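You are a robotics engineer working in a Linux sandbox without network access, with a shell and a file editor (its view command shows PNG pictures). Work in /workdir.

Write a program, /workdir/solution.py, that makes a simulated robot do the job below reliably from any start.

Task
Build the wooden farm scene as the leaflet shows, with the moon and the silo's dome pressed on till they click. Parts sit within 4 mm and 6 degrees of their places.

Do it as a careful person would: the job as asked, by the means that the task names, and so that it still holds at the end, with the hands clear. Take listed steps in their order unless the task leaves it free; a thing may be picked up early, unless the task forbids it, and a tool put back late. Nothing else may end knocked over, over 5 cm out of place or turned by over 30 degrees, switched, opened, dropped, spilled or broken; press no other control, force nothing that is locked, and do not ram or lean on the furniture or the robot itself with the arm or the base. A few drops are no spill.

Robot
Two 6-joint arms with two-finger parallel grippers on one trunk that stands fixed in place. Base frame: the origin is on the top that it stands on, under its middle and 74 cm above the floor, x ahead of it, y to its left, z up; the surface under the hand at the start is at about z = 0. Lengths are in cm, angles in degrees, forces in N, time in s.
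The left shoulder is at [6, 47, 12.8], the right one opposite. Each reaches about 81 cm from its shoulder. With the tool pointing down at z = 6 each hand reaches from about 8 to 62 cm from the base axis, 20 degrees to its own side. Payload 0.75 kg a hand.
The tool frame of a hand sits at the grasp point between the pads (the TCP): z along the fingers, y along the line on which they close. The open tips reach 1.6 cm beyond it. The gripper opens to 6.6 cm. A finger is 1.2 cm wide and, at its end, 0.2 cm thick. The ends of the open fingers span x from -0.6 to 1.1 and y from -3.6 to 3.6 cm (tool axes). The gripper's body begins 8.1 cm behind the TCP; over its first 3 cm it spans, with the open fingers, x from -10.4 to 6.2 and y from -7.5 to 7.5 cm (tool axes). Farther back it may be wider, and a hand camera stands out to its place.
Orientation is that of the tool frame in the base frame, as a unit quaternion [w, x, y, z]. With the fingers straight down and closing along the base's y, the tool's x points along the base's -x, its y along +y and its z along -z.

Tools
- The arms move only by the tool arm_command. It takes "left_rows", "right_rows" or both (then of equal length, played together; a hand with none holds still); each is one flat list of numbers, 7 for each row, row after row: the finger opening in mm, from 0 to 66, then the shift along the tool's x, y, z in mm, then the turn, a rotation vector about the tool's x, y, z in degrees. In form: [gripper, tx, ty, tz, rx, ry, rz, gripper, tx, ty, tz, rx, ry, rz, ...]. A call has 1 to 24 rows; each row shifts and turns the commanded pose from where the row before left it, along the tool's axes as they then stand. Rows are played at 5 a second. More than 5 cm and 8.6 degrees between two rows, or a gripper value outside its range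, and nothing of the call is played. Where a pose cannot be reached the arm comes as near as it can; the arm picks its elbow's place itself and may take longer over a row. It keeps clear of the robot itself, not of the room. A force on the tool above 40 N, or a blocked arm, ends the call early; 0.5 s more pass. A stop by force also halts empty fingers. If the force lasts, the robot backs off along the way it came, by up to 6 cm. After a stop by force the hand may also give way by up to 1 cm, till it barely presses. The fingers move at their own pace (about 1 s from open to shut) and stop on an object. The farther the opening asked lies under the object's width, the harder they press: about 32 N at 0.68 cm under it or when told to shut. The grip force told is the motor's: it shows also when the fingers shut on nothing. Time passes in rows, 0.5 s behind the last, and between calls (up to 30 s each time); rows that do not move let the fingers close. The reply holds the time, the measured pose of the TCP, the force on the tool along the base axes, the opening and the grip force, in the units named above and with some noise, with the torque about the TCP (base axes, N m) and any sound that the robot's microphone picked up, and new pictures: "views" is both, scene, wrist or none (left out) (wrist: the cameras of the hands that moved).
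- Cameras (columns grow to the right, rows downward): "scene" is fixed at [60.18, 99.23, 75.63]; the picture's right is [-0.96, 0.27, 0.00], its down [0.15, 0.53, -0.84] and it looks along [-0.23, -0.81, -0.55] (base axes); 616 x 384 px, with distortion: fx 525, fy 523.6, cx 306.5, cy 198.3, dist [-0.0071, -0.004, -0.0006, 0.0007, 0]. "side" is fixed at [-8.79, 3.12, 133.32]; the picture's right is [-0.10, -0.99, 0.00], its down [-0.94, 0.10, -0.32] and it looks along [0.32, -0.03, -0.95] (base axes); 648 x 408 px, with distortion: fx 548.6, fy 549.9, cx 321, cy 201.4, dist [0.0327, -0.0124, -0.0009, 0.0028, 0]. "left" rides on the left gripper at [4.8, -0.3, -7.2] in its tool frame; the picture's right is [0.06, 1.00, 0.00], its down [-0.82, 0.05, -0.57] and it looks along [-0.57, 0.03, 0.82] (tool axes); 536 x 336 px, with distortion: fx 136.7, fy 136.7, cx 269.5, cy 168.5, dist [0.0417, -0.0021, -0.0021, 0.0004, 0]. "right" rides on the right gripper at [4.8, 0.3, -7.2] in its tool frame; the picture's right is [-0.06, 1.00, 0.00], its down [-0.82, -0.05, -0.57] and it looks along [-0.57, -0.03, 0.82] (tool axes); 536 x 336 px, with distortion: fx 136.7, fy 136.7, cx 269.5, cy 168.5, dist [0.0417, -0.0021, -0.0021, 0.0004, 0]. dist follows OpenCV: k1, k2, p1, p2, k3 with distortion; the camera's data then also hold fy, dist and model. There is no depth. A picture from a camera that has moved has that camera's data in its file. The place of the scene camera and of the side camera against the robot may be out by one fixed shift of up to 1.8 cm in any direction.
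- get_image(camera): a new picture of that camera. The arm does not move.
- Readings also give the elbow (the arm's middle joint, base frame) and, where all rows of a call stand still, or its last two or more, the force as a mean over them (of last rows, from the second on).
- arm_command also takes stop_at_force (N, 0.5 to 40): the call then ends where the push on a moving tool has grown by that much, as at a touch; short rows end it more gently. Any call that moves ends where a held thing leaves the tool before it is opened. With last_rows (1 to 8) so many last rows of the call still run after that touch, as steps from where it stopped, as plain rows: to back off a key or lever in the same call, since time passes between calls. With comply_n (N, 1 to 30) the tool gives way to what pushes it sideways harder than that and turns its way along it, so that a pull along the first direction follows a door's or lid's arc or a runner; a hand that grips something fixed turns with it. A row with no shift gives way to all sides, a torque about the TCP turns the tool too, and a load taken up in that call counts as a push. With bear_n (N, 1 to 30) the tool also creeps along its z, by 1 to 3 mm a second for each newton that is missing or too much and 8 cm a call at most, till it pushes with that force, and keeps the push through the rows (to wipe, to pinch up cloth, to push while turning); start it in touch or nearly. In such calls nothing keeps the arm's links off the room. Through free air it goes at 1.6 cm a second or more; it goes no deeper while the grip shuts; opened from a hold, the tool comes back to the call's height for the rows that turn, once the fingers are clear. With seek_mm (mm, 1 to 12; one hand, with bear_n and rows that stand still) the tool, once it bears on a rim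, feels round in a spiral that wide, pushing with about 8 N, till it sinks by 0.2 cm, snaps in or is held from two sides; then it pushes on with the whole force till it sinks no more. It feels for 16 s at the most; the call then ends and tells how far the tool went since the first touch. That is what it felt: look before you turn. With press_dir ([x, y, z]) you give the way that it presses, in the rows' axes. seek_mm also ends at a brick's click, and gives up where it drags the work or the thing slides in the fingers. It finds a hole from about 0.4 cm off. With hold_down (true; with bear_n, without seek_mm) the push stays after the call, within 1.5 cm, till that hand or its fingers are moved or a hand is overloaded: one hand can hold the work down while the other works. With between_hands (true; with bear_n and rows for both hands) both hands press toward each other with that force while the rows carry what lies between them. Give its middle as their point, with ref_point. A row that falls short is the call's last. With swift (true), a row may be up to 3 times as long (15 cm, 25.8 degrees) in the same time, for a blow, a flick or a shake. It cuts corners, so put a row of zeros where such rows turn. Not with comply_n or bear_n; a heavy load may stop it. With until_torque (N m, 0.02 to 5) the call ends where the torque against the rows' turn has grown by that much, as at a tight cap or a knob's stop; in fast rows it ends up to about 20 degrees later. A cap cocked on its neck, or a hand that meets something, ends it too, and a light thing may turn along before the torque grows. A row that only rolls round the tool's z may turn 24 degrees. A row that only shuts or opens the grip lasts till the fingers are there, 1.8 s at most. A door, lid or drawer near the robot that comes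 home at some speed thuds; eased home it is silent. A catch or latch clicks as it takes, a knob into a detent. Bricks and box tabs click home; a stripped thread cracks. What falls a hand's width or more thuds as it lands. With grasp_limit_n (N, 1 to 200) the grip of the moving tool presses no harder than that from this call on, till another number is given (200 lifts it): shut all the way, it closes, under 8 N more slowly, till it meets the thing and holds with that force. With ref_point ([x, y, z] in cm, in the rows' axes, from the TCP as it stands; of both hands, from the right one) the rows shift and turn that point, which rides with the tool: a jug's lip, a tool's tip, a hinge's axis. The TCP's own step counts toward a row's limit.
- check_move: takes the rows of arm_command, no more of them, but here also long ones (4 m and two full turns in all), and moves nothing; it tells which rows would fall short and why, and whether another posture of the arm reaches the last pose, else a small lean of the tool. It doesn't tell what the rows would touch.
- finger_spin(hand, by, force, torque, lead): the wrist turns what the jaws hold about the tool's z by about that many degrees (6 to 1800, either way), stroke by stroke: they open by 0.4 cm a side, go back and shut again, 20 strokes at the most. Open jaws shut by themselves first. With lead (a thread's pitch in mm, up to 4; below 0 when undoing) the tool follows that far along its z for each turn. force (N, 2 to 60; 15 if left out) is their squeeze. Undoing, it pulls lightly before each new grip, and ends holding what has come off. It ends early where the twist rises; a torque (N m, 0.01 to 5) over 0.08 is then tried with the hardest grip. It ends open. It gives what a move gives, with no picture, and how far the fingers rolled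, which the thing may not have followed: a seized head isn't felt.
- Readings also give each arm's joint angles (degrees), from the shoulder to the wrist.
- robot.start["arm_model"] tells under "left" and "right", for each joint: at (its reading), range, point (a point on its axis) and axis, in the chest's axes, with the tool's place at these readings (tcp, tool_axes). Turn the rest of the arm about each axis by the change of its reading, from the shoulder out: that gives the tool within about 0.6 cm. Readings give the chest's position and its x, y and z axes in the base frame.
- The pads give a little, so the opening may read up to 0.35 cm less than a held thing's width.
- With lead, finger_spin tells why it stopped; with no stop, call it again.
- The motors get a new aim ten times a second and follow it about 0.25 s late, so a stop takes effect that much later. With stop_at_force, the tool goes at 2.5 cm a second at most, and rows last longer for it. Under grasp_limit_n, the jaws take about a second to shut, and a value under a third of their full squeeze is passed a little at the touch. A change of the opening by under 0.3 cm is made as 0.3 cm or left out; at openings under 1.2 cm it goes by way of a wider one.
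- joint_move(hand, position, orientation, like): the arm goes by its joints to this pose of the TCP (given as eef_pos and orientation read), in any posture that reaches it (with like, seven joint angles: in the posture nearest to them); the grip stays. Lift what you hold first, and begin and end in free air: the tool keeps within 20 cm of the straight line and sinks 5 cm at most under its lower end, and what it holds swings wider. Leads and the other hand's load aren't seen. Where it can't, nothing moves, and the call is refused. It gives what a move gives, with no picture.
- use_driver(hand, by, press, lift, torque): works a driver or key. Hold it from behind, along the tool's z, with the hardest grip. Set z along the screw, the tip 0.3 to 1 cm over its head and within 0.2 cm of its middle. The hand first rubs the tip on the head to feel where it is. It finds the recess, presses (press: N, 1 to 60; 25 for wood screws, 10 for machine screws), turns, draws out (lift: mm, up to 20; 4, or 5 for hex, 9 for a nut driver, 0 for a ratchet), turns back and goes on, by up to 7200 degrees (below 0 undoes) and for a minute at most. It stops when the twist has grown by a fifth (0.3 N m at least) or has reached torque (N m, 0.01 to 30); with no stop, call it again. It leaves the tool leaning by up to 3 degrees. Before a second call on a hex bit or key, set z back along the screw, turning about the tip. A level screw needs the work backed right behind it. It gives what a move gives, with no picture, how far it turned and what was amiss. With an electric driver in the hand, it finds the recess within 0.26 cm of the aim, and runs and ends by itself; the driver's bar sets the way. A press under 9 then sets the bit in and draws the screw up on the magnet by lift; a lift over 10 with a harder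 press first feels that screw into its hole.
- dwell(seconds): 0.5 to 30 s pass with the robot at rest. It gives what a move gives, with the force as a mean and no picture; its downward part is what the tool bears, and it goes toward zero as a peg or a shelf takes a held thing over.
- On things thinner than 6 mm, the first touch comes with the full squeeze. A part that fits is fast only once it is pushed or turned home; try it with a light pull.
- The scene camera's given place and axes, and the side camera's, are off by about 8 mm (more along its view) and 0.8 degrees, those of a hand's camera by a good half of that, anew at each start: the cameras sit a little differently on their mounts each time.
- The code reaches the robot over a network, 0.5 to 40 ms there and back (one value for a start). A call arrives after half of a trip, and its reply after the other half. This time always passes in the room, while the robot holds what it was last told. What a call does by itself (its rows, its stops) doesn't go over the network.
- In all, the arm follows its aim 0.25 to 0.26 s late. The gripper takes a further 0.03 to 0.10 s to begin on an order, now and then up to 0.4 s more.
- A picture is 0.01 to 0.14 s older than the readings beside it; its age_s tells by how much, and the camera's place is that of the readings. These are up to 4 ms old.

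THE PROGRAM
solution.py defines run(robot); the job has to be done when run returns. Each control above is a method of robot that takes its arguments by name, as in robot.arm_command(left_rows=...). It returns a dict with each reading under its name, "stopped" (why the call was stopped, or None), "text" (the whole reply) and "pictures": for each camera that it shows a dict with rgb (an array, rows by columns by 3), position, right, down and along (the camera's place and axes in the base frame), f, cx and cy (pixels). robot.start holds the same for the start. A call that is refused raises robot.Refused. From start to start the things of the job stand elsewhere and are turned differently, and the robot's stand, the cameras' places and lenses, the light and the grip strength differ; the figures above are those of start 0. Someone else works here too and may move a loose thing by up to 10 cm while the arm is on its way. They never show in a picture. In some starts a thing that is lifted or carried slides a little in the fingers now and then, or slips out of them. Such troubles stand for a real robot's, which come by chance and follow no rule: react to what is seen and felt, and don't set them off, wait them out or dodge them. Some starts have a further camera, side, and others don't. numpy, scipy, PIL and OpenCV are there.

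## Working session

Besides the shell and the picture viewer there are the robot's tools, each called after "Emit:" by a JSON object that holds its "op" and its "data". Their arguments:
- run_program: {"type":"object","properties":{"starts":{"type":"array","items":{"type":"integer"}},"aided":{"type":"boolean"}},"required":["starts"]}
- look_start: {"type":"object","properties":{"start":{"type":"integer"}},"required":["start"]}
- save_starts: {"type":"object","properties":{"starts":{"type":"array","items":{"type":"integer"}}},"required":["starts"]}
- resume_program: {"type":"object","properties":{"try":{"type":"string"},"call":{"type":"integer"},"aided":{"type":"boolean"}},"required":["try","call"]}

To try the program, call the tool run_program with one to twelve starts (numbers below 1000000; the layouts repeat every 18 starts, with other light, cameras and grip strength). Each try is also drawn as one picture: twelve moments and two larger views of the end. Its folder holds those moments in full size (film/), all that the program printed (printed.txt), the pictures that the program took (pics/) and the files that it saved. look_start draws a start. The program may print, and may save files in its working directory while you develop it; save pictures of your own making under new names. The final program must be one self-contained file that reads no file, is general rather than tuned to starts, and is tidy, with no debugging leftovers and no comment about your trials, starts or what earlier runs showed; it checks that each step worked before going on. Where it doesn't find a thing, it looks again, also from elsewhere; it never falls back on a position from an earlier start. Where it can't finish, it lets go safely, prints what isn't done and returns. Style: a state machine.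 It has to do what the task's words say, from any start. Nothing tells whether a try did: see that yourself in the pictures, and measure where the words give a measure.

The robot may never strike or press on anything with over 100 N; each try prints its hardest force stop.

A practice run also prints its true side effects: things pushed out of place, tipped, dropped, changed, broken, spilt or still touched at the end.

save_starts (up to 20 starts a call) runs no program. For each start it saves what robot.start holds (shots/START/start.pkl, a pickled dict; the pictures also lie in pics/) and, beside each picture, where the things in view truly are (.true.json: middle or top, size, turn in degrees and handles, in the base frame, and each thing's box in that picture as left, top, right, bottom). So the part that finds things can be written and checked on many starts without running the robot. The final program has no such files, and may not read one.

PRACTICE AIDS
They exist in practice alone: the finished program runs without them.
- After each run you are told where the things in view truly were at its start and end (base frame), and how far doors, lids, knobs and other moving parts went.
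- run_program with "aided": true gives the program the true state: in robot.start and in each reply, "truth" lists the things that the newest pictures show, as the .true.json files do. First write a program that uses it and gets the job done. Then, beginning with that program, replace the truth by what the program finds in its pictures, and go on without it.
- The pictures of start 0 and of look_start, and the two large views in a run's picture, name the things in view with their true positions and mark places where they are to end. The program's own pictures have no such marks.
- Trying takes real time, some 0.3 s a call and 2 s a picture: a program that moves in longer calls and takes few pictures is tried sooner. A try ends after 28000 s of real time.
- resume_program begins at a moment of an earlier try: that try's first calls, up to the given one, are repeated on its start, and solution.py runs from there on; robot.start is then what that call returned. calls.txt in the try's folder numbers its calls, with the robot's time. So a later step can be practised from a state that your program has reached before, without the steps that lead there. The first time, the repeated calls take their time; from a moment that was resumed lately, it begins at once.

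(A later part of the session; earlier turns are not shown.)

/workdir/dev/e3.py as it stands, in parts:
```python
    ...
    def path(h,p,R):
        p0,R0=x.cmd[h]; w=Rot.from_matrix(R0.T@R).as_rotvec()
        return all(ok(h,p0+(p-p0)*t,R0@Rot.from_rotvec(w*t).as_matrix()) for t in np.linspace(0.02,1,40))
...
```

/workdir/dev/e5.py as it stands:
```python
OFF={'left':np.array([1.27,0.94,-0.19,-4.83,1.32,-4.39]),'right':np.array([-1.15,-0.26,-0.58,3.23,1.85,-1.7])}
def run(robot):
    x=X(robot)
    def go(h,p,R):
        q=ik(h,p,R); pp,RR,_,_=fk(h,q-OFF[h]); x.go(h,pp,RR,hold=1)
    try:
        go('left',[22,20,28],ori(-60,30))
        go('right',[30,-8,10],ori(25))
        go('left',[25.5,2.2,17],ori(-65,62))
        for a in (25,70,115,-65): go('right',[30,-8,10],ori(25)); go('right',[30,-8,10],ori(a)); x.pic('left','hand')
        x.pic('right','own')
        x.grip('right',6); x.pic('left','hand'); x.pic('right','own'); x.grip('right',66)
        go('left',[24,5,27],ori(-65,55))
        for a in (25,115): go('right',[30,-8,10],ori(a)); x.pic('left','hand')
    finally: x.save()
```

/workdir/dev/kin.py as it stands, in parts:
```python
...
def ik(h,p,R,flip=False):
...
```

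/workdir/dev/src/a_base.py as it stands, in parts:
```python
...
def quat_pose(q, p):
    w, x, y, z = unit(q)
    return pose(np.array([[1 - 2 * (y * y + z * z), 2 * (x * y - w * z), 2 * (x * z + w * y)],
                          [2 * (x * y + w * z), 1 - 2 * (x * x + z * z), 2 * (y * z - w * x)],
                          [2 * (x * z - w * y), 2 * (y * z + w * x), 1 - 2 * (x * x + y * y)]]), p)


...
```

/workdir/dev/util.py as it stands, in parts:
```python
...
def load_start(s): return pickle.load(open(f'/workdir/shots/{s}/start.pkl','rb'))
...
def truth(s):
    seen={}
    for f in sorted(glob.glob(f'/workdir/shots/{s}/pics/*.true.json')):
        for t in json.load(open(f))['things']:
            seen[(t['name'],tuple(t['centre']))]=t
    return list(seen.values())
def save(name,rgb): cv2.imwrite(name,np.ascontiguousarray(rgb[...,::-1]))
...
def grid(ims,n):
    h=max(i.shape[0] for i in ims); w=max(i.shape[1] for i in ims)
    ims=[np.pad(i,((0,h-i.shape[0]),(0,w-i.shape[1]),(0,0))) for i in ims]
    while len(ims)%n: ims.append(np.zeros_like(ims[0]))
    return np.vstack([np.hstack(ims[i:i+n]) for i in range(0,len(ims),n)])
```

```bash
cd /workdir/dev && cat m1.py g1.py k2.py; cat ../shots/0/pics/*scene*.true.json | head -c 2500
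```

```text
from mfit import *
PP=dict(H=2.7,sw=.68,hr=.4,sky_x=0,sky_y=7.85,sky_l=11.8,wide_x=0,wide_y=5.3,wide_l=9.5,green_x=-5.6,green_y=3.2,green_l=5.9,pl_x=5.45,pl_y=3.2,pl_l=4.7,f1_x=-7.5,f1_y=-7.5,f1_l=3.5,f2_x=7.5,f2_y=-7.5,f2_l=3.5,cow_x=0,cow_y=-7.2,cow_l=2.2,
 barn_x=-6.2,barn_y=-.8,barn_w=5,barn_d=3.6,house_x=5.2,house_y=-1.35,house_w=4.2,house_d=3.2,silo_x=-1.3,silo_y=.55,silo_r=1.3,h0x=9.9,h0y=.75,h1x=10,h1y=-4.5,h2x=-10,h2y=-4.6,h3x=1.15,h3y=-3.5,pw=1.0,ph=.95,pr=.35)
for i,(a,b) in enumerate([(144,305),(153,355),(204,388),(210,437),(235,437),(227,372),(173,340),(166,305)]): PP[f'p{i}x']=(a-277)/20.15; PP[f'p{i}y']=(251-b)/20.15
def plinth(p):
    s=Shape().box(24,18.4,-p['H'],0,'wood',top='grass'); F=np.eye(4)
    for n in 'sky wide green pl f1 f2 cow'.split(): s.paint(rectangle(p[n+'_x'],p[n+'_y'],p[n+'_l'],p['sw']),F,'dark','grass')
    for n in ('barn','house'):
        s.paint(rectangle(p[n+'_x'],p[n+'_y'],p[n+'_w'],p[n+'_d']),F,'red','grass'); s.box(p['pw'],p['pw'],0,p['ph'],'wood',(p[n+'_x'],p[n+'_y']))
    s.paint(circle(p['silo_x'],p['silo_y'],p['silo_r']),F,'grey','grass'); s.lathe([(p['pr'],0),(p['pr'],.85),(p['pr']-.1,.95)],'wood',shift(p['silo_x'],p['silo_y']))
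    for i in range(4): s.paint(circle(p[f'h{i}x'],p[f'h{i}y'],p['hr'],12),F,'dark','grass')
    s.paint([(p[f'p{i}x'],p[f'p{i}y']) for i in range(8)],F,'sand','grass')
    return s.done()
def coarse(v,sh,T):
    g=np.mgrid[-14:14:.6,-11:11:.6].reshape(2,-1).T; e=(np.abs(g)<[12,9.2]).all(1)
    for _,o,c in sh.patches: e&=np.array([cv2.pointPolygonTest(o,tuple(q),False)<0 for q in g])
    W=apply(T,np.c_[g,0*g[:,0]]); G=cv2.GaussianBlur(np.where(v.f[...,1]>v.f[...,0]*1.15,1.,-1.)*~v.mask,(0,0),2); G=np.pad(G,1); e=e*2-1.
    def sc(T): 
        uv=np.clip(v.px(apply(inv(T),W))+1.5,0,[537,337]).astype(int); return (G[uv[:,1],uv[:,0]]*e).sum()-.7*np.abs(G[uv[:,1],uv[:,0]]).sum()
    rng=np.random.default_rng(0); m=np.zeros(6); C=np.diag([1,1,.7,.05,.05,.05])**2
    for it in range(14):
        D=rng.multivariate_normal(m,C,70); S=np.array([sc(nudge(v.T0,d)) for d in D]); E=D[np.argsort(-S)[:10]]; C=.5*C+.5*(E-m).T@(E-m)/10; m=E.mean(0)
    v.T=nudge(v.T0,m)
def tpose(t,dz=None):
    return shift(t['centre'][0],t['centre'][1],t['foot_top_z'][0] if dz is None else dz)@turn(EZ,t['yaw'])
if __name__=='__main__':
    GAM[0]=float(sys.argv[1])
    L=pickle.load(open('/workdir/runs/003_start0/log.pkl','rb'))[:8]+[pickle.load(open('/workdir/runs/003_start3/log.pkl','rb'))[i] for i in (0,3,6)]
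    vs=[]; sh=plinth(PP)
    items=[(l['pictures'][l['cam']],l['truth'][0]) for l in L]+[(load_start(s)['pictures'][c],[t for t in truth(s) if 'plinth' in t['name']][0]) for s,c in [(1,'right'),(3,'right'),(15,'right'),(17,'right'),(9,'left'),(15,'left'),(14,'left')]]
    for p,t in items:
        v=V(p); v.T0=inv(tpose(t,3.35))@v.T0; coarse(v,sh,np.eye(4)); _,q=fit([v],lambda p:[(sh,np.eye(4),1)],{},[],Ls=(8,6,4,3,2)); print(round(q,2),(gap(v.T,v.T0)*[1,1,1,57,57,57]).round(1)); vs.append(v)
    P,_=fit(vs,lambda p:[(plinth(p),np.eye(4),1)],PP,[k for k in PP if k not in('p0y','p7y','p3y','p4y')],verbose=True)
    pickle.dump(P,open('plinth.pkl','wb'))
    save('/tmp/a.png',grid([draw(vs[i],2) for i in (0,4,6,9)],2))
from mfit import *; from kin import *
exec(open('e5.py').read())
MO={'left':[0.4,-0.06,0.53,-0.01,-0.18,0.18],'right':[-0.32,0.38,0.29,-0.17,-0.53,-0.18]}
BA={'left':[0.07,-0.21,-0.06,0.16,-0.06,-0.11],'right':[0.13,-0.21,0.08,0.23,0.59,0.11]}
sc=np.array([1,1,1,DEG,DEG,DEG])
L=pickle.load(open('/workdir/runs/006_start0/log.pkl','rb'))
def tool(l,h):
    E=quat_pose(l[h+'_orientation'],l[h+'_eef_pos']); p,R,_,_=fk(h,ik(h,E[:3,3],E[:3,:3])+OFF[h]+([0,-.15,-.35,0,0,0] if h=='left' else [0,0,-.08,0,0,0])); return nudge(np.eye(4),BA[h]*sc)@pose(R,p),E
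def view(l):
    h=l['cam']; v=V(l['pictures'][h]); T,E=tool(l,h); v.T=T@nudge(inv(E)@v.T0,MO[h]*sc); return v
if __name__=='__main__':
  ims=[]
  for k,ax,off,S,W,Z in [(0,0,3.3,40,6,12),(3,1,.3,40,8.5,12),(5,0,0,22,11.5,22),(6,1,0,22,10,22)]:
    l=[l for l in L if l['tag']=='hand'][k]; v=view(l); T=tool(l,'right')[0]
    print(apply(inv(T),v.T[:3,3]).round(1))
    A,B=np.meshgrid(np.arange(-W,W,1/S),np.arange(-Z,2.5,1/S)); P=np.zeros((A.size,3)); P[:,ax]=A.ravel(); P[:,1-ax]=off; P[:,2]=B.ravel()
    o=cv2.remap(v.rgb,v.px(apply(inv(v.T)@T,P)).reshape(*A.shape,2).astype('f4'),None,cv2.INTER_CUBIC); o=(255*(o/255)**.6).astype('u1')
    for a in range(-int(W),int(W)+1):
        for z in range(-Z,3): cv2.circle(o,(int((a+W)*S),int((z+Z)*S)),2 if a%5==0 and z%5==0 else 1,(255,0,0) if a==0 or z==0 else (0,160,255),-1)
    ims.append(o)
  save('/tmp/a.png',grid(ims,2))
from mfit import *; from kin import *
from scipy.optimize import least_squares
np.set_printoptions(suppress=True,linewidth=200)
out=pickle.load(open('kcal.pkl','rb'))
def frames(h,q,E=None):
    s=SIGN[h]; T=shift(*shoulder(h)); F=[]
    offs=[(0,0,0),(0,0,0),(5.955,0,30),(0,0,20),(0,0,10),(0,0,10.47)]
    for j,(ax,o) in enumerate(zip([EZ*s,EY,EY,EZ*s,EY,EZ*s],offs)):
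        T=T@shift(*o)
        if E is not None: T=T@nudge(np.eye(4),E[j])
        T=T@turn(ax,q[j]); F.append((T,T[:3,:3]@ax))
    return T@shift(0,0,9.505),F
def grav(h,q):
    T,F=frames(h,q); M=[(1,.79,(0.5,0,20)),(2,.32,(0,0,10.5)),(3,.41,(0,0,5)),(4,.115,(0,0,4.7)),(5,.6,(-1.5,0,0))]
    return np.array([sum(np.cross(apply(F[k][0],c)-F[j][0][:3,3],[0,0,-9.81*m])@F[j][1]/100 for k,m,c in M if k>=j) for j in range(6)])
for (s,h),D in out.items():
    Mn=inv(D[0]['eef'])@D[0]['T0']
    for d in D: d['g']=grav(h,d['q']); d['e']=d['qc']-d['q']; d['qq']=ik(h,d['T0'][:3,3]-(d['T0']@inv(Mn))[:3,:3]@Mn[:3,3],(d['T0']@inv(Mn))[:3,:3])
    em=np.mean([d['e'] for d in D],0)
    for name in ('off','off+g','off+g+b','off+g+geo','all'):
        def res(x):
            R=[]
            for d in D:
                q=d['qq']+x[:6]
                if name!='off': q=q+x[18:24]*d['g']
                if name in('off+g+b','all'): q=q-x[24:30]*np.clip((d['e']-em)/[.15,.7,.35,.25,.3,.3],-1,1)
                T=nudge(np.eye(4),x[12:18])@frames(h,q,x[30:].reshape(6,6) if name in('off+g+geo','all') else None)[0]@nudge(Mn,x[6:12])
                R.append(gap(d['T']@inv(Mn),T@inv(Mn))*[1,1,1,57,57,57])
            res.R=np.array(R)
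            return np.r_[(res.R/[.05,.05,.05,.15,.15,.15]).ravel(),x/np.r_[[3]*6,[.3]*3,[.01]*3,[.1]*3,[.002]*3,[1]*12,np.tile([.2]*3+[.01]*3,6)]]
        x=least_squares(res,np.zeros(66),max_nfev=5).x; res(x)
        print(s,h,name,'rms',res.R.std(0).round(3))
        if name in('off+g+b',): print('   off',x[:6].round(2),'mount',(x[6:12]*[1,1,1,57,57,57]).round(2),'base',(x[12:18]*[1,1,1,57,57,57]).round(2),'g',x[18:24].round(2),'b',x[24:30].round(2))
    print((x[30:].reshape(6,6)*[1,1,1,57,57,57]).round(2).tolist())
{"time_s": 0.0, "things": [{"name": "farm plinth", "centre": [30.0, -2.0, 2.5], "size": [24.0, 18.4, 3.7], "yaw": -90.0, "tilt": 0, "foot_top_z": [0.6, 4.3], "box": [263, 177, 365, 252]}, {"name": "night sky panel", "centre": [46.6, 25.0, 8.4], "size": [21.0, 15.5, 1.3], "yaw": -90.0, "tilt": 90, "foot_top_z": [0.6, 16.1], "box": [251, 222, 281, 343]}, {"name": "wide hill", "centre": [39.5, 25.0, 5.3], "size": [21.0, 0.6, 9.4], "yaw": -90.0, "tilt": 0, "foot_top_z": [0.6, 10.0], "box": [288, 237, 322, 334]}, {"name": "dark green hill", "centre": [33.0, 31.5, 3.7], "size": [10.0, 0.6, 6.1], "yaw": -90.0, "tilt": 0, "foot_top_z": [0.6, 6.7], "box": [337, 287, 358, 331]}, {"name": "ploughed hill", "centre": [33.0, 18.5, 3.4], "size": [10.0, 0.6, 5.5], "yaw": -90.0, "tilt": 0, "foot_top_z": [0.6, 6.1], "box": [317, 238, 334, 284]}, {"name": "picket fence", "centre": [26.5, 31.0, 2.6], "size": [6.0, 0.6, 4.0], "yaw": -90.0, "tilt": 0, "foot_top_z": [0.6, 4.6], "box": [370, 284, 385, 313]}, {"name": "picket fence", "centre": [26.5, 20.0, 2.6], "size": [6.0, 0.6, 4.0], "yaw": -90.0, "tilt": 0, "foot_top_z": [0.6, 4.6], "box": [351, 250, 363, 276]}, {"name": "wooden cow", "centre": [20.0, 25.4, 3.0], "size": [4.3, 0.6, 4.7], "yaw": -90.0, "tilt": 0, "foot_top_z":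 [0.6, 5.3], "box": [390, 261, 403, 281]}, {"name": "tall fir", "centre": [46.6, -12.7, 5.0], "size": [2.3, 2.3, 8.8], "yaw": 48.0, "tilt": 0, "foot_top_z": [0.6, 9.4], "box": [230, 173, 240, 204]}, {"name": "short fir", "centre": [42.6, -41.9, 4.0], "size": [2.3, 2.3, 6.8], "yaw": 111.0, "tilt": 0, "foot_top_z": [0.6, 7.4], "box": [227, 128, 235, 150]}, {"name": "short fir", "centre": [33.8, -35.8, 4.0], "size": [2.3, 2.3, 6.8], "yaw": 10.0, "tilt": 0, "foot_top_z": [0.6, 7.4], "box": [261, 134, 269, 155]}, {"name": "autumn tree", "centre": [52.7, -31.8, 1.1], "size": [2.8, 2.8, 5.4], "yaw": 115.0, "tilt": 76, "foot_top_z": [-1.4, 3.5], "box": [193, 163, 212, 173]}, {"name": "wooden barn", "centre": [44.3, -1.8, 2.8], "size": [5.0, 3.6, 4.4], "yaw": -126.0, "tilt": 0, "foot_top_z": [0.6, 5.0], "box": [241, 207, 265, 233]}, {"name": "barn roof", "centre": [28.0, -22.0, 2.1], "size": [5.6, 4.0, 2.9], "yaw": -90.0, "tilt": 0, "foot_top_z": [0.6, 3.5], "box": [287, 164, 307, 181]}, {"name": "wooden house", "centre": [41.1, -24.8, 3.0], "size": [4.2, 3.2, 4.8], "yaw": -169.0, "tilt": 0, "foot_top_z": [0.6, 5.4], "box": [238, 160, 257, 182]}, {"name": "house roof", "centre": [22.0, -30.6, 2.1], "size": [4.8, 3.
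```

View /workdir/start0/pics/000_scene.png

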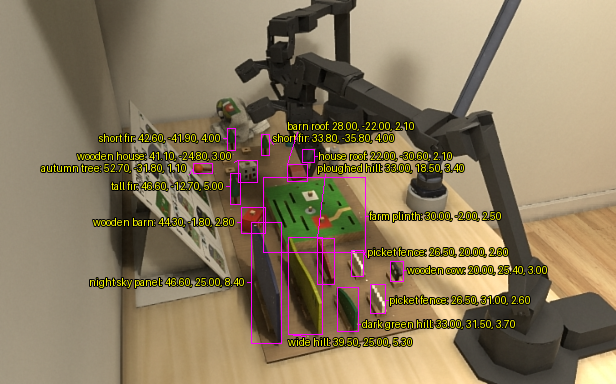

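```bash
cd /workdir/dev && python3 -c "
from util import *
ab={'farm plinth':'P','wide hill':'W','tall fir':'TF','short fir':'sf','autumn tree':'au','wooden barn':'B','barn roof':'br','wooden house':'H','house roof':'hr'}
for s in range(18):
    print(s,'side' if 'side' in load_start(s)['pictures'] else '    ',' '.join(f\"{ab[t['name']]}({t['centre'][0]:.0f},{t['centre'][1]:.0f}\"+(f\",{t['yaw']:.0f}\" if ab[t['name']] in 'P W B br H hr'.split() else '')+')'+('*' if t['tilt']>3 else '') for t in truth(s) if t['name'] in ab))
ims=[load_start(s)['pictures']['side']['rgb'][60:330,130:580] for s in range(18) if 'side' in load_start(s)['pictures']][:4]
save('/tmp/a.png',grid(ims,2))
"
```

```text
0 side P(30,-2,-90) W(40,25,-90) TF(47,-13) sf(43,-42) sf(34,-36) au(53,-32)* B(44,-2,-126) br(28,-22,-90) H(41,-25,-169) hr(22,-31,-144)
1 side P(35,3,-90) W(44,30,-90) TF(51,-7) sf(55,-36) sf(42,-23) au(44,-37) B(37,-17,-78) br(29,-36,80) H(56,-31,100)* hr(31,-28,6)
2 side P(35,3,-90) W(44,30,-90) TF(48,-13) sf(46,-24) sf(46,-29) au(41,-31) B(36,-19,75) br(16,-18,-118) H(40,-37,1) hr(33,-26,-90)
3 side P(35,3,-90) W(44,30,-90) TF(50,-13) sf(54,-36) sf(47,-34) au(35,-31) B(41,-14,12) br(32,-14,-15) H(54,-23,105) hr(32,-37,81)
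4 side P(30,-2,-90) W(40,25,-90) TF(46,1) sf(32,-43) sf(51,-32) au(44,-39) B(38,-20,-132) br(28,-22,-90) H(41,-27,-70) hr(25,-36,-18)
5 side P(35,2,-89) W(44,29,-89) TF(43,-17) sf(41,-36) sf(57,-39)* au(48,-34) B(51,-12,100) br(27,-23,-170) H(39,-25,-18) hr(32,-37,-163)
6 side P(35,3,-90) W(44,30,-90) TF(50,2) sf(41,-23) sf(45,-26) au(53,-20) B(50,8,-140) br(24,-16,-112) H(38,-35,-79) hr(32,-22,71)
7 side P(29,3,1) W(40,25,-90) TF(49,-0) sf(41,-33) sf(50,-28) au(46,-39) B(48,-7,16) br(10,-28,99) H(32,-41,-146) hr(25,-28,2)
8 side P(35,4,-90) W(45,30,-90) TF(50,-7) sf(45,-19) sf(48,-38) au(38,-38) B(52,11,-18) br(19,-18,144)* H(56,-32,21)* hr(31,-35,-76)
9 side P(41,-4,-175) W(44,25,-90) TF(48,-20) sf(51,-41) sf(54,-31) au(40,-39) B(42,-22,-90) br(33,-22,-90) H(35,-28,4) hr(20,-28,82)*
10 side P(35,3,-90) W(44,30,-90) TF(50,-5) sf(40,-33) sf(63,-31)* au(49,-34) B(52,13,161) br(33,-17,-90) H(34,-35,53) hr(19,-23,90)*
11 side P(35,3,-90) W(44,30,-90) TF(52,4) sf(45,-23) sf(47,-32) au(53,-35) B(38,-19,-47) br(13,-26,-66) H(40,-28,29) hr(33,-26,-90)
12 side P(35,-2,-90) W(44,25,-90) TF(49,1) sf(56,-33) sf(46,-30) au(42,-24) B(34,-22,162) br(33,-30,-3) H(50,-41,114) hr(18,-26,140)*
13 side P(35,3,-90) W(44,30,-90) TF(48,-16) sf(36,-33) sf(48,-30) au(41,-36) B(49,9,143) br(30,-35,174) H(56,-33,133)* hr(32,-22,-150)
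14 side P(38,3,-5) W(44,30,-90) TF(47,-16) sf(51,-19) sf(50,-32) au(52,-37) B(41,-15,-60) br(33,-16,-27) H(38,-34,162) hr(26,-26,-110)
15 side P(38,2,100) W(44,30,-90) TF(54,-4) sf(38,-23) sf(54,-21) au(54,-36) B(42,-17,-90) br(32,-35,68) H(44,-27,42) hr(13,-19,-90)
16 side P(35,3,-90) W(44,30,-90) TF(46,-18) sf(35,-31) sf(56,-28) au(48,-32) B(49,9,136) br(33,-23,-112) H(46,-24,151) hr(28,-31,-137)
17 side P(37,2,14) W(44,30,-90) TF(46,-16) sf(35,-26) sf(50,-21) au(43,-31) B(42,-17,-90) br(33,-15,176) H(54,-33,-18) hr(32,-32,83)
```

View /tmp/a.png

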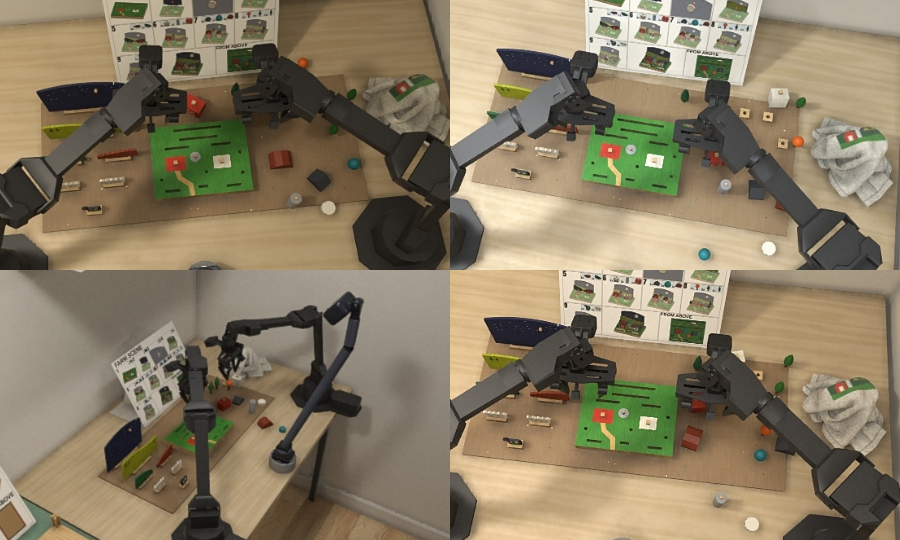

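```bash
cd /workdir/dev && python3 -c "
import pickle
L=pickle.load(open('../runs/006_start0/log.pkl','rb'))
l=L[2]
for k,v in l.items():
    if k not in('pictures','truth'): print(k,str(v)[:300])
p=l['pictures'][l['cam']]; print({k:v for k,v in p.items() if k!='rgb'})
"; cat e4.py; cut -c1-150 ../runs/005_start0/printed.txt | head -70
```

```text
stopped None
text taken
time_s 16.3
left_eef_pos [26.12, 4.53, 18.64]
left_orientation [0.398, 0.397, 0.773, -0.294]
left_ft_force [0.0, -1.2, 2.2]
left_ft_torque [0.15, 0.08, 0.13]
left_gripper_width 6.6
left_grip_force 0.0
left_joint angles [65.2, -4.7, 0.0, 123.3, -31.2, 2.5, 41.2]
left_elbow [7.5, 43.82, 43.2]
right_eef_pos [30.38, -7.71, 9.86]
right_orientation [-0.013, 0.845, -0.534, 0.027]
right_ft_force [-1.1, -1.8, 0.4]
right_ft_torque [-0.02, -0.07, 0.0]
right_gripper_width 6.6
right_grip_force 0.0
right_joint angles [59.5, 22.5, 0.0, 83.9, -3.3, 72.3, -55.0]
right_elbow [14.61, -32.39, 38.2]
right joints allow a turn about the tool's z of [230.0, -120.0]
chest position [0.0, 0.01, 12.82]
chest axes [[1.0, 0.0, 0.0], [0.0, 1.0, 0.0], [0.0, 0.0, 1.0]]
taken 
tag hand
cam left
{'position': array([21.45, 11.89, 18.31]), 'right': array([ 0.825 ,  0.5327, -0.1888]), 'down': array([0.1224, 0.1577, 0.9799]), 'along': array([ 0.5517, -0.8315,  0.0648]), 'f': 136.7, 'cx': 269.5, 'cy': 168.5, 'fy': 136.7, 'dist': array([ 0.0417, -0.0021, -0.0021,  0.0004,  0.    ]), 'model': 'radial', 'age_s': 0.087}
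def run(robot):
    x=X(robot); h='left'
    def rec(tag): x.log.append(dict(x.last,tag=tag,cmd=x.cmd[h]))
    try:
        p=np.array([30,3,16.]); R=rv([-15,0,0])@ori(-90)
        x.go('right',[25,-30,28],ori())
        q=Rot.from_matrix(R).as_quat()
        x.last=robot.joint_move(hand=h,position=list(p),orientation=[q[3],*q[:3]]); x.cmd[h]=(p,R); print(x.last['text'][:300]); rec('jm')
        for i in range(6): x.go(h,p,R,hold=4); rec('still')
        for rep in range(3):
            x.go(h,p+[0,0,3],R,hold=1); x.go(h,p,R,hold=1)
            for i in range(1,13): x.go(h,p-[0,0,.15*i],R); rec(f'step{rep}')
        for rep in range(8):
            x.go(h,p+[0,0,2],R); x.go(h,p-[0,0,1],R,step=.3); rec('rep')
        for rep in range(8):
            x.go(h,p+[0,0,2],R); x.go(h,p-[0,0,1],R,step=1.5); rec('fast')
        for rep in range(4):
            x.go(h,p+[0,12,12],ori(60)); x.go(h,p+[0,0,2],R); x.go(h,p-[0,0,1],R,step=.3); rec('far')
        for i in range(4): x.last=robot.dwell(seconds=1); rec('dwell')
        for rep in range(4):
            x.go(h,p+[0,0,2],R); x.last=robot.joint_move(hand=h,position=list(p-[0,0,1]),orientation=[q[3],*q[:3]]); x.cmd[h]=(p-[0,0,1],R); rec('jm')
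        x.go(h,p+[0,0,10],ori()); x.go(h,[50,-5,26],ori()); print(x.last['text'][:400], x.last['text'][-300:])
        print(robot.check_move(left_rows=[66,0,-200,0,0,0,0])['text'])
    finally: x.save()
time_s: 3.6
left_eef_pos: [30.09, 3.05, 14.24]
left_orientation: [0.073, 0.699, 0.706, -0.086]
left_ft_force: [7.7, -13.8, 1.0]
left_ft_torque: [0.21, 0.04, -0.01]
left_gripper_width: 6.6
left_grip_force: 0.0
left_joint angles: [58.3, 22.1, 0.0, 76.8, 7.9, 70.8, -33.1]
left_elbow: [14.82, 32.69, 38.
time_s: 145.9
left_eef_pos: [30.7, 2.64, 25.25]
left_orientation: [-0.004, 0.001, 1.0, 0.009]
left_ft_force: [-3.5, 5.6, -1.9]
left_ft_torque: [-0.23, -0.04, -0.02]
left_gripper_width: 6.6
left_grip_force: 0.1
left_joint angles: [60.9, 44.6, 0.0, 14.9, 0.0, 121.6, 60.8]
left_elbow: [18.3, 24.9, 30.01]
left hand out of reach, approached as far as the arm can: row 1 (row 1: the arm is stretched; sho _gripper_width: 6.6
right_grip_force: 0.0
right_joint angles: [42.0, -18.6, 0.0, 99.5, 0.0, 98.9, 42.1]
right_elbow: [3.1, -49.59, 43.07]
left joints allow a turn about the tool's z of: [230.0, -110.0]
chest position: [0.0, 0.01, 12.82]
chest axes: [[1.0, 0.0, 0.0], [0.0, 1.0, 0.0], [0.0, 0.0, 1.0]]
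left hand would fall short: row 1 (row 1: the arm is stretched; short by 19.9 cm and 0.0 degrees; no clear posture reaches the last pose from here)
```

```bash
cd /workdir/dev && python3 -c "
import pickle,sys; sys.path.insert(0,'src')
from a_base import *; from kin import *
np.set_printoptions(suppress=True,linewidth=200)
L=pickle.load(open('../runs/005_start0/log.pkl','rb'))
for i,l in enumerate(L):
    if l['tag'] in('step2',) or (l['tag'] in ('rep','fast') and i%3): continue
    E=quat_pose(l['left_orientation'],l['left_eef_pos']); q=ik('left',E[:3,3],E[:3,:3]); qc=ik('left',*l['cmd'])
    print(l['tag'],l['time_s'],(q-qc).round(2),(E[:3,3]-l['cmd'][0]).round(2),l['left_ft_force'])
"
```

```text
jm 3.6 [-0.03  2.05 -0.12 -0.26  0.37  0.5 ] [ 0.09  0.05 -1.76] [7.7, -13.8, 1.0]
still 5.1 [-0.03  2.06 -0.09 -0.25  0.33  0.49] [ 0.09  0.05 -1.78] [8.4, -13.1, 1.2]
still 6.7 [-0.03  2.06 -0.09 -0.25  0.33  0.49] [ 0.09  0.05 -1.78] [7.8, -12.6, 1.2]
still 8.2 [-0.03  2.06 -0.09 -0.25  0.33  0.49] [ 0.09  0.05 -1.78] [9.0, -12.9, 0.7]
still 9.7 [-0.03  2.06 -0.09 -0.25  0.33  0.49] [ 0.09  0.05 -1.78] [9.1, -12.6, 1.1]
still 11.2 [-0.03  2.06 -0.09 -0.25  0.33  0.49] [ 0.09  0.05 -1.78] [8.7, -12.8, 1.5]
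still 12.8 [-0.03  2.06 -0.09 -0.25  0.33  0.49] [ 0.09  0.05 -1.78] [8.3, -13.7, 0.9]
step0 15.3 [-0.04  1.22  0.19 -0.2   0.06  0.41] [ 0.06  0.09 -1.19] [4.5, -7.3, 2.0]
step0 16.1 [-0.04  1.25 -0.01 -0.21  0.23  0.44] [ 0.07  0.07 -1.11] [5.0, -8.6, 1.6]
step0 16.8 [-0.02  1.26 -0.26 -0.25  0.36  0.48] [ 0.1   0.02 -0.98] [3.8, -6.6, 3.5]
step0 17.5 [ 0.03  1.16 -0.03 -0.35  0.36  0.56] [ 0.03  0.1  -1.03] [5.1, -8.3, 3.8]
step0 18.3 [ 0.    1.16 -0.08 -0.35  0.4   0.54] [ 0.05  0.11 -1.01] [5.1, -8.1, 2.7]
step0 19.0 [-0.03  1.04  0.14 -0.22  0.28  0.46] [ 0.01  0.15 -1.02] [5.1, -7.2, 1.9]
step0 19.7 [-0.04  1.05  0.04 -0.24  0.26  0.46] [ 0.05  0.12 -0.97] [4.5, -6.0, 3.0]
step0 20.4 [-0.02  0.93  0.15 -0.25  0.27  0.48] [ 0.01  0.16 -0.93] [3.6, -7.6, 2.6]
step0 21.2 [-0.    0.91 -0.03 -0.29  0.35  0.53] [ 0.03  0.12 -0.82] [4.5, -6.2, 3.1]
step0 21.9 [ 0.01  0.85  0.16 -0.28  0.22  0.52] [ 0.    0.15 -0.87] [4.6, -6.3, 1.8]
step0 22.6 [ 0.02  0.82  0.28 -0.28  0.13  0.52] [-0.02  0.17 -0.9 ] [3.5, -6.5, 2.0]
step0 23.4 [ 0.03  0.77  0.16 -0.3   0.19  0.48] [-0.01  0.14 -0.79] [3.6, -5.2, 2.3]
step1 26.2 [-0.01  1.2  -0.07 -0.22  0.34  0.4 ] [ 0.04  0.07 -1.04] [4.5, -9.2, 1.7]
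step1 26.9 [ 0.03  1.11  0.1  -0.34  0.27  0.54] [ 0.02  0.12 -1.06] [4.6, -7.5, 2.9]
step1 27.6 [-0.01  1.16 -0.08 -0.34  0.4   0.52] [ 0.06  0.11 -1.01] [4.8, -7.2, 2.5]
step1 28.4 [-0.01  1.03  0.06 -0.25  0.27  0.49] [ 0.03  0.11 -0.96] [4.8, -7.0, 2.0]
step1 29.1 [-0.03  0.93  0.18 -0.24  0.24  0.46] [ 0.02  0.16 -0.95] [3.8, -7.1, 2.7]
step1 29.8 [ 0.03  0.98  0.1  -0.35  0.39  0.57] [-0.01  0.17 -0.96] [3.7, -6.7, 3.2]
step1 30.5 [ 0.06  0.87  0.07 -0.4   0.32  0.45] [ 0.    0.14 -0.84] [3.9, -5.4, 1.4]
step1 31.3 [-0.02  0.88 -0.07 -0.27  0.44  0.36] [ 0.03  0.13 -0.77] [4.3, -5.6, 2.9]
step1 32.0 [-0.03  0.83  0.03 -0.27  0.39  0.34] [ 0.02  0.16 -0.78] [3.8, -5.8, 3.3]
step1 32.7 [-0.    0.78  0.05 -0.29  0.4   0.54] [ 0.    0.17 -0.75] [3.8, -5.7, 2.8]
step1 33.5 [ 0.01  0.69  0.28 -0.29  0.26  0.54] [-0.04  0.21 -0.8 ] [4.0, -5.2, 2.7]
step1 34.2 [ 0.02  0.67  0.09 -0.31  0.36  0.41] [-0.02  0.17 -0.68] [2.6, -4.3, 3.3]
rep 55.0 [-0.02  0.95  0.22 -0.16  0.42  0.14] [-0.06  0.21 -1.  ] [5.7, -7.8, 2.0]
rep 64.7 [ 0.    0.73  0.48 -0.29  0.31  0.02] [-0.08  0.29 -0.95] [4.2, -8.2, 1.8]
fast 72.9 [-0.03  0.58  0.65 -0.19  0.15 -0.06] [-0.09  0.31 -0.91] [4.9, -7.8, 2.6]
fast 77.9 [ 0.    0.48  0.73 -0.21  0.16  0.15] [-0.13  0.33 -0.87] [3.9, -6.7, 2.3]
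fast 83.0 [-0.12  0.39  0.63 -0.11  0.13 -0.15] [-0.04  0.32 -0.73] [2.5, -5.5, 4.1]
far 96.1 [-0.09 -0.22  0.76 -0.26  0.04  0.03] [-0.04  0.37 -0.27] [1.4, -0.9, 3.6]
far 107.4 [-0.04 -0.2   0.75 -0.08  0.23 -0.12] [-0.16  0.37 -0.29] [0.3, -1.2, 4.2]
far 118.5 [-0.01 -0.37  1.12 -0.1  -0.09 -0.12] [-0.2   0.41 -0.34] [0.9, -1.2, 3.8]
far 129.7 [-0.1  -0.26  1.03 -0.38 -0.19  0.19] [-0.02  0.43 -0.39] [0.4, -1.3, 3.9]
dwell 131.3 [-0.14 -0.27  1.06 -0.25 -0.22  0.1 ] [-0.02  0.43 -0.39] [0.8, -0.7, 4.8]
dwell 132.8 [-0.1  -0.26  1.03 -0.38 -0.19  0.19] [-0.02  0.43 -0.39] [-0.3, -1.8, 4.5]
dwell 134.3 [-0.1  -0.26  1.03 -0.38 -0.19  0.19] [-0.02  0.43 -0.39] [0.4, -1.4, 4.5]
dwell 135.8 [-0.1  -0.26  1.03 -0.38 -0.19  0.19] [-0.02  0.43 -0.39] [1.0, -1.1, 3.8]
jm 137.4 [-0.02  0.37 -0.11 -0.44  0.3   0.51] [ 0.11  0.12 -0.3 ] [1.0, -0.9, 4.1]
jm 138.9 [-0.03  0.43 -0.08 -0.37  0.44  0.32] [ 0.06  0.16 -0.38] [2.1, -1.3, 3.5]
jm 140.5 [ 0.    0.33  0.04 -0.42  0.3   0.52] [ 0.05  0.16 -0.35] [0.9, -1.3, 3.0]
jm 142.0 [ 0.04  0.36  0.   -0.43  0.3   0.56] [ 0.03  0.13 -0.36] [1.5, -1.5, 3.7]
```

```bash
cd /workdir/dev && cat f1.py | head -40; cat l1.py | head -30; python3 -c "
import pickle; P=pickle.load(open('plinth.pkl','rb')); print({k:round(float(v),2) for k,v in P.items()})"
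```

```text
from g1 import *
L=pickle.load(open('/workdir/runs/003_start0/log.pkl','rb'))
ims=[]
for k,c,S,W,Z in [(13,(46.9,25),28,11,16),(12,(39.5,25),28,11,10),(11,(33,31.5),50,6,7),(10,(33,18.5),50,6,7),(9,(26.5,20),75,4,5),(8,(20,25),75,4,5)]:
    v=view(L[k]); A,B=np.meshgrid(np.arange(-W,W,1/S),np.arange(Z,0,-1/S)); P=np.c_[0*A.ravel()+c[0]-.3,c[1]-A.ravel(),B.ravel()+.6]
    o=cv2.remap(v.rgb,v.px(apply(inv(v.T),P)).reshape(*A.shape,2).astype('f4'),None,cv2.INTER_CUBIC); o=(255*(o/255)**.7).astype('u1')
    for a in range(-W,W+1):
        for z in range(Z+1): cv2.circle(o,(int((a+W)*S),int((Z-z)*S)),3 if a%5==0 and z%5==0 else 1,(255,0,0) if a==0 else (0,160,255),-1)
    ims.append(o)
save('/tmp/a.png',grid(ims,3))
from m1 import *; from kin import *
from scipy.optimize import least_squares
GAM[0]=2.0
sh=plinth(pickle.load(open('plinth.pkl','rb'))); h='right'
L=pickle.load(open('/workdir/runs/003_start3/log.pkl','rb'))+[load_start(3)]
Tp=shift(35,3,3.2)@turn(EZ,-90); vs=[V(l['pictures'][h]) for l in L]
def cam(k,x):
    l=L[k]; E=quat_pose(l[h+'_orientation'],l[h+'_eef_pos']); p,R,_,_=fk(h,ik(h,E[:3,3],E[:3,:3],l[h+'_joint angles'][5]<0)+x[:6]); return pose(R,p)@nudge(inv(E)@vs[k].T0,x[6:])
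ks=[0,2,3,6,len(L)-1]
for k in ks: coarse(vs[k],sh,Tp); print(fit([vs[k]],lambda p:[(sh,Tp,1)],{},[],Ls=(8,6,4,3,2,1.5))[1])
r=least_squares(lambda x:np.r_[np.concatenate([gap(vs[k].T,cam(k,x))/([.05]*3+[.002]*3) for k in ks]),x/([3]*6+[.3]*3+[.006]*3)],np.zeros(12)); print(r.x.round(2),r.cost)
for k,v in enumerate(vs): v.T=cam(k,r.x)
pickle.dump([v.T for v in vs],open('cams3.pkl','wb'))
ims=[]
def rect(k,c,yaw,W,Z,S=55,off=0):
    v=vs[k]; c=np.array(c,float)
    if yaw is None: d=unit((c-v.T[:3,3])*[1,1,0]); e=np.cross(d,EZ)
    else: e=np.array([np.cos(yaw*DEG),np.sin(yaw*DEG),0]); n=np.cross(e,EZ); c=c+off*n*np.sign(n@(v.T[:3,3]-c))
    A,B=np.meshgrid(np.arange(-W,W,1/S),np.arange(Z,-1,-1/S)); P=c+A.reshape(-1,1)*e+B.reshape(-1,1)*EZ
    o=cv2.remap(v.rgb,v.px(apply(inv(v.T),P)).reshape(*A.shape,2).astype('f4'),None,cv2.INTER_CUBIC); o=(255*(o/255)**.7).astype('u1')
    for a in range(-W,W+1):
        for z in range(Z+1): cv2.circle(o,(int((a+W)*S),int((Z-z)*S)),3 if a==0 and z==0 else 1,(255,0,0) if a==0 else (0,160,255),-1)
    return o
a=[rect(8,(50.5,-13.1,.6),None,2,9),rect(13,(54.3,-36.2,.6),None,2,9),rect(17,(34.7,-31,.6),None,2,9),rect(23,(29.4,-30.5,.6),None,2,9),rect(3,(31.6,-13.5,.6),-15,3,9,off=2),rect(19,(32.3,-36.8,.6),81,3,9,off=1.8),rect(17,(38.3,-20.6,.6),11,3,9,off=1.8)]
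b=np.hstack([v.rgb[::-1,::-1][130:,110:-114] for v in vs[24:30]]); a=np.hstack(a)
save('/tmp/a.png',np.vstack([a,b[:,:a.shape[1]]]))
{'H': 2.8, 'sw': 0.67, 'hr': 0.43, 'sky_x': -0.0, 'sky_y': 7.79, 'sky_l': 12.09, 'wide_x': 0.01, 'wide_y': 5.29, 'wide_l': 9.68, 'green_x': -5.5, 'green_y': 3.19, 'green_l': 6.06, 'pl_x': 5.5, 'pl_y': 3.19, 'pl_l': 4.86, 'f1_x': -7.49, 'f1_y': -7.61, 'f1_l': 3.68, 'f2_x': 7.49, 'f2_y': -7.6, 'f2_l': 3.66, 'cow_x': -0.0, 'cow_y': -7.2, 'cow_l': 2.27, 'barn_x': -6.19, 'barn_y': -0.82, 'barn_w': 5.03, 'barn_d': 3.63, 'house_x': 5.22, 'house_y': -1.4, 'house_w': 4.21, 'house_d': 3.24, 'silo_x': -1.19, 'silo_y': 0.49, 'silo_r': 1.3, 'h0x': 10.0, 'h0y': 0.59, 'h1x': 10.0, 'h1y': -4.6, 'h2x': -9.99, 'h2y': -4.61, 'h3x': 1.2, 'h3y': -3.61, 'pw': 0.97, 'ph': 1.08, 'pr': 0.4, 'p0x': -6.59, 'p0y': -2.68, 'p1x': -5.98, 'p1y': -4.88, 'p2x': -3.54, 'p2y': -6.82, 'p3x': -3.28, 'p3y': -9.23, 'p4x': -2.1, 'p4y': -9.23, 'p5x': -2.41, 'p5y': -6.22, 'p6x': -4.94, 'p6y': -4.2, 'p7x': -5.37, 'p7y': -2.68}
```

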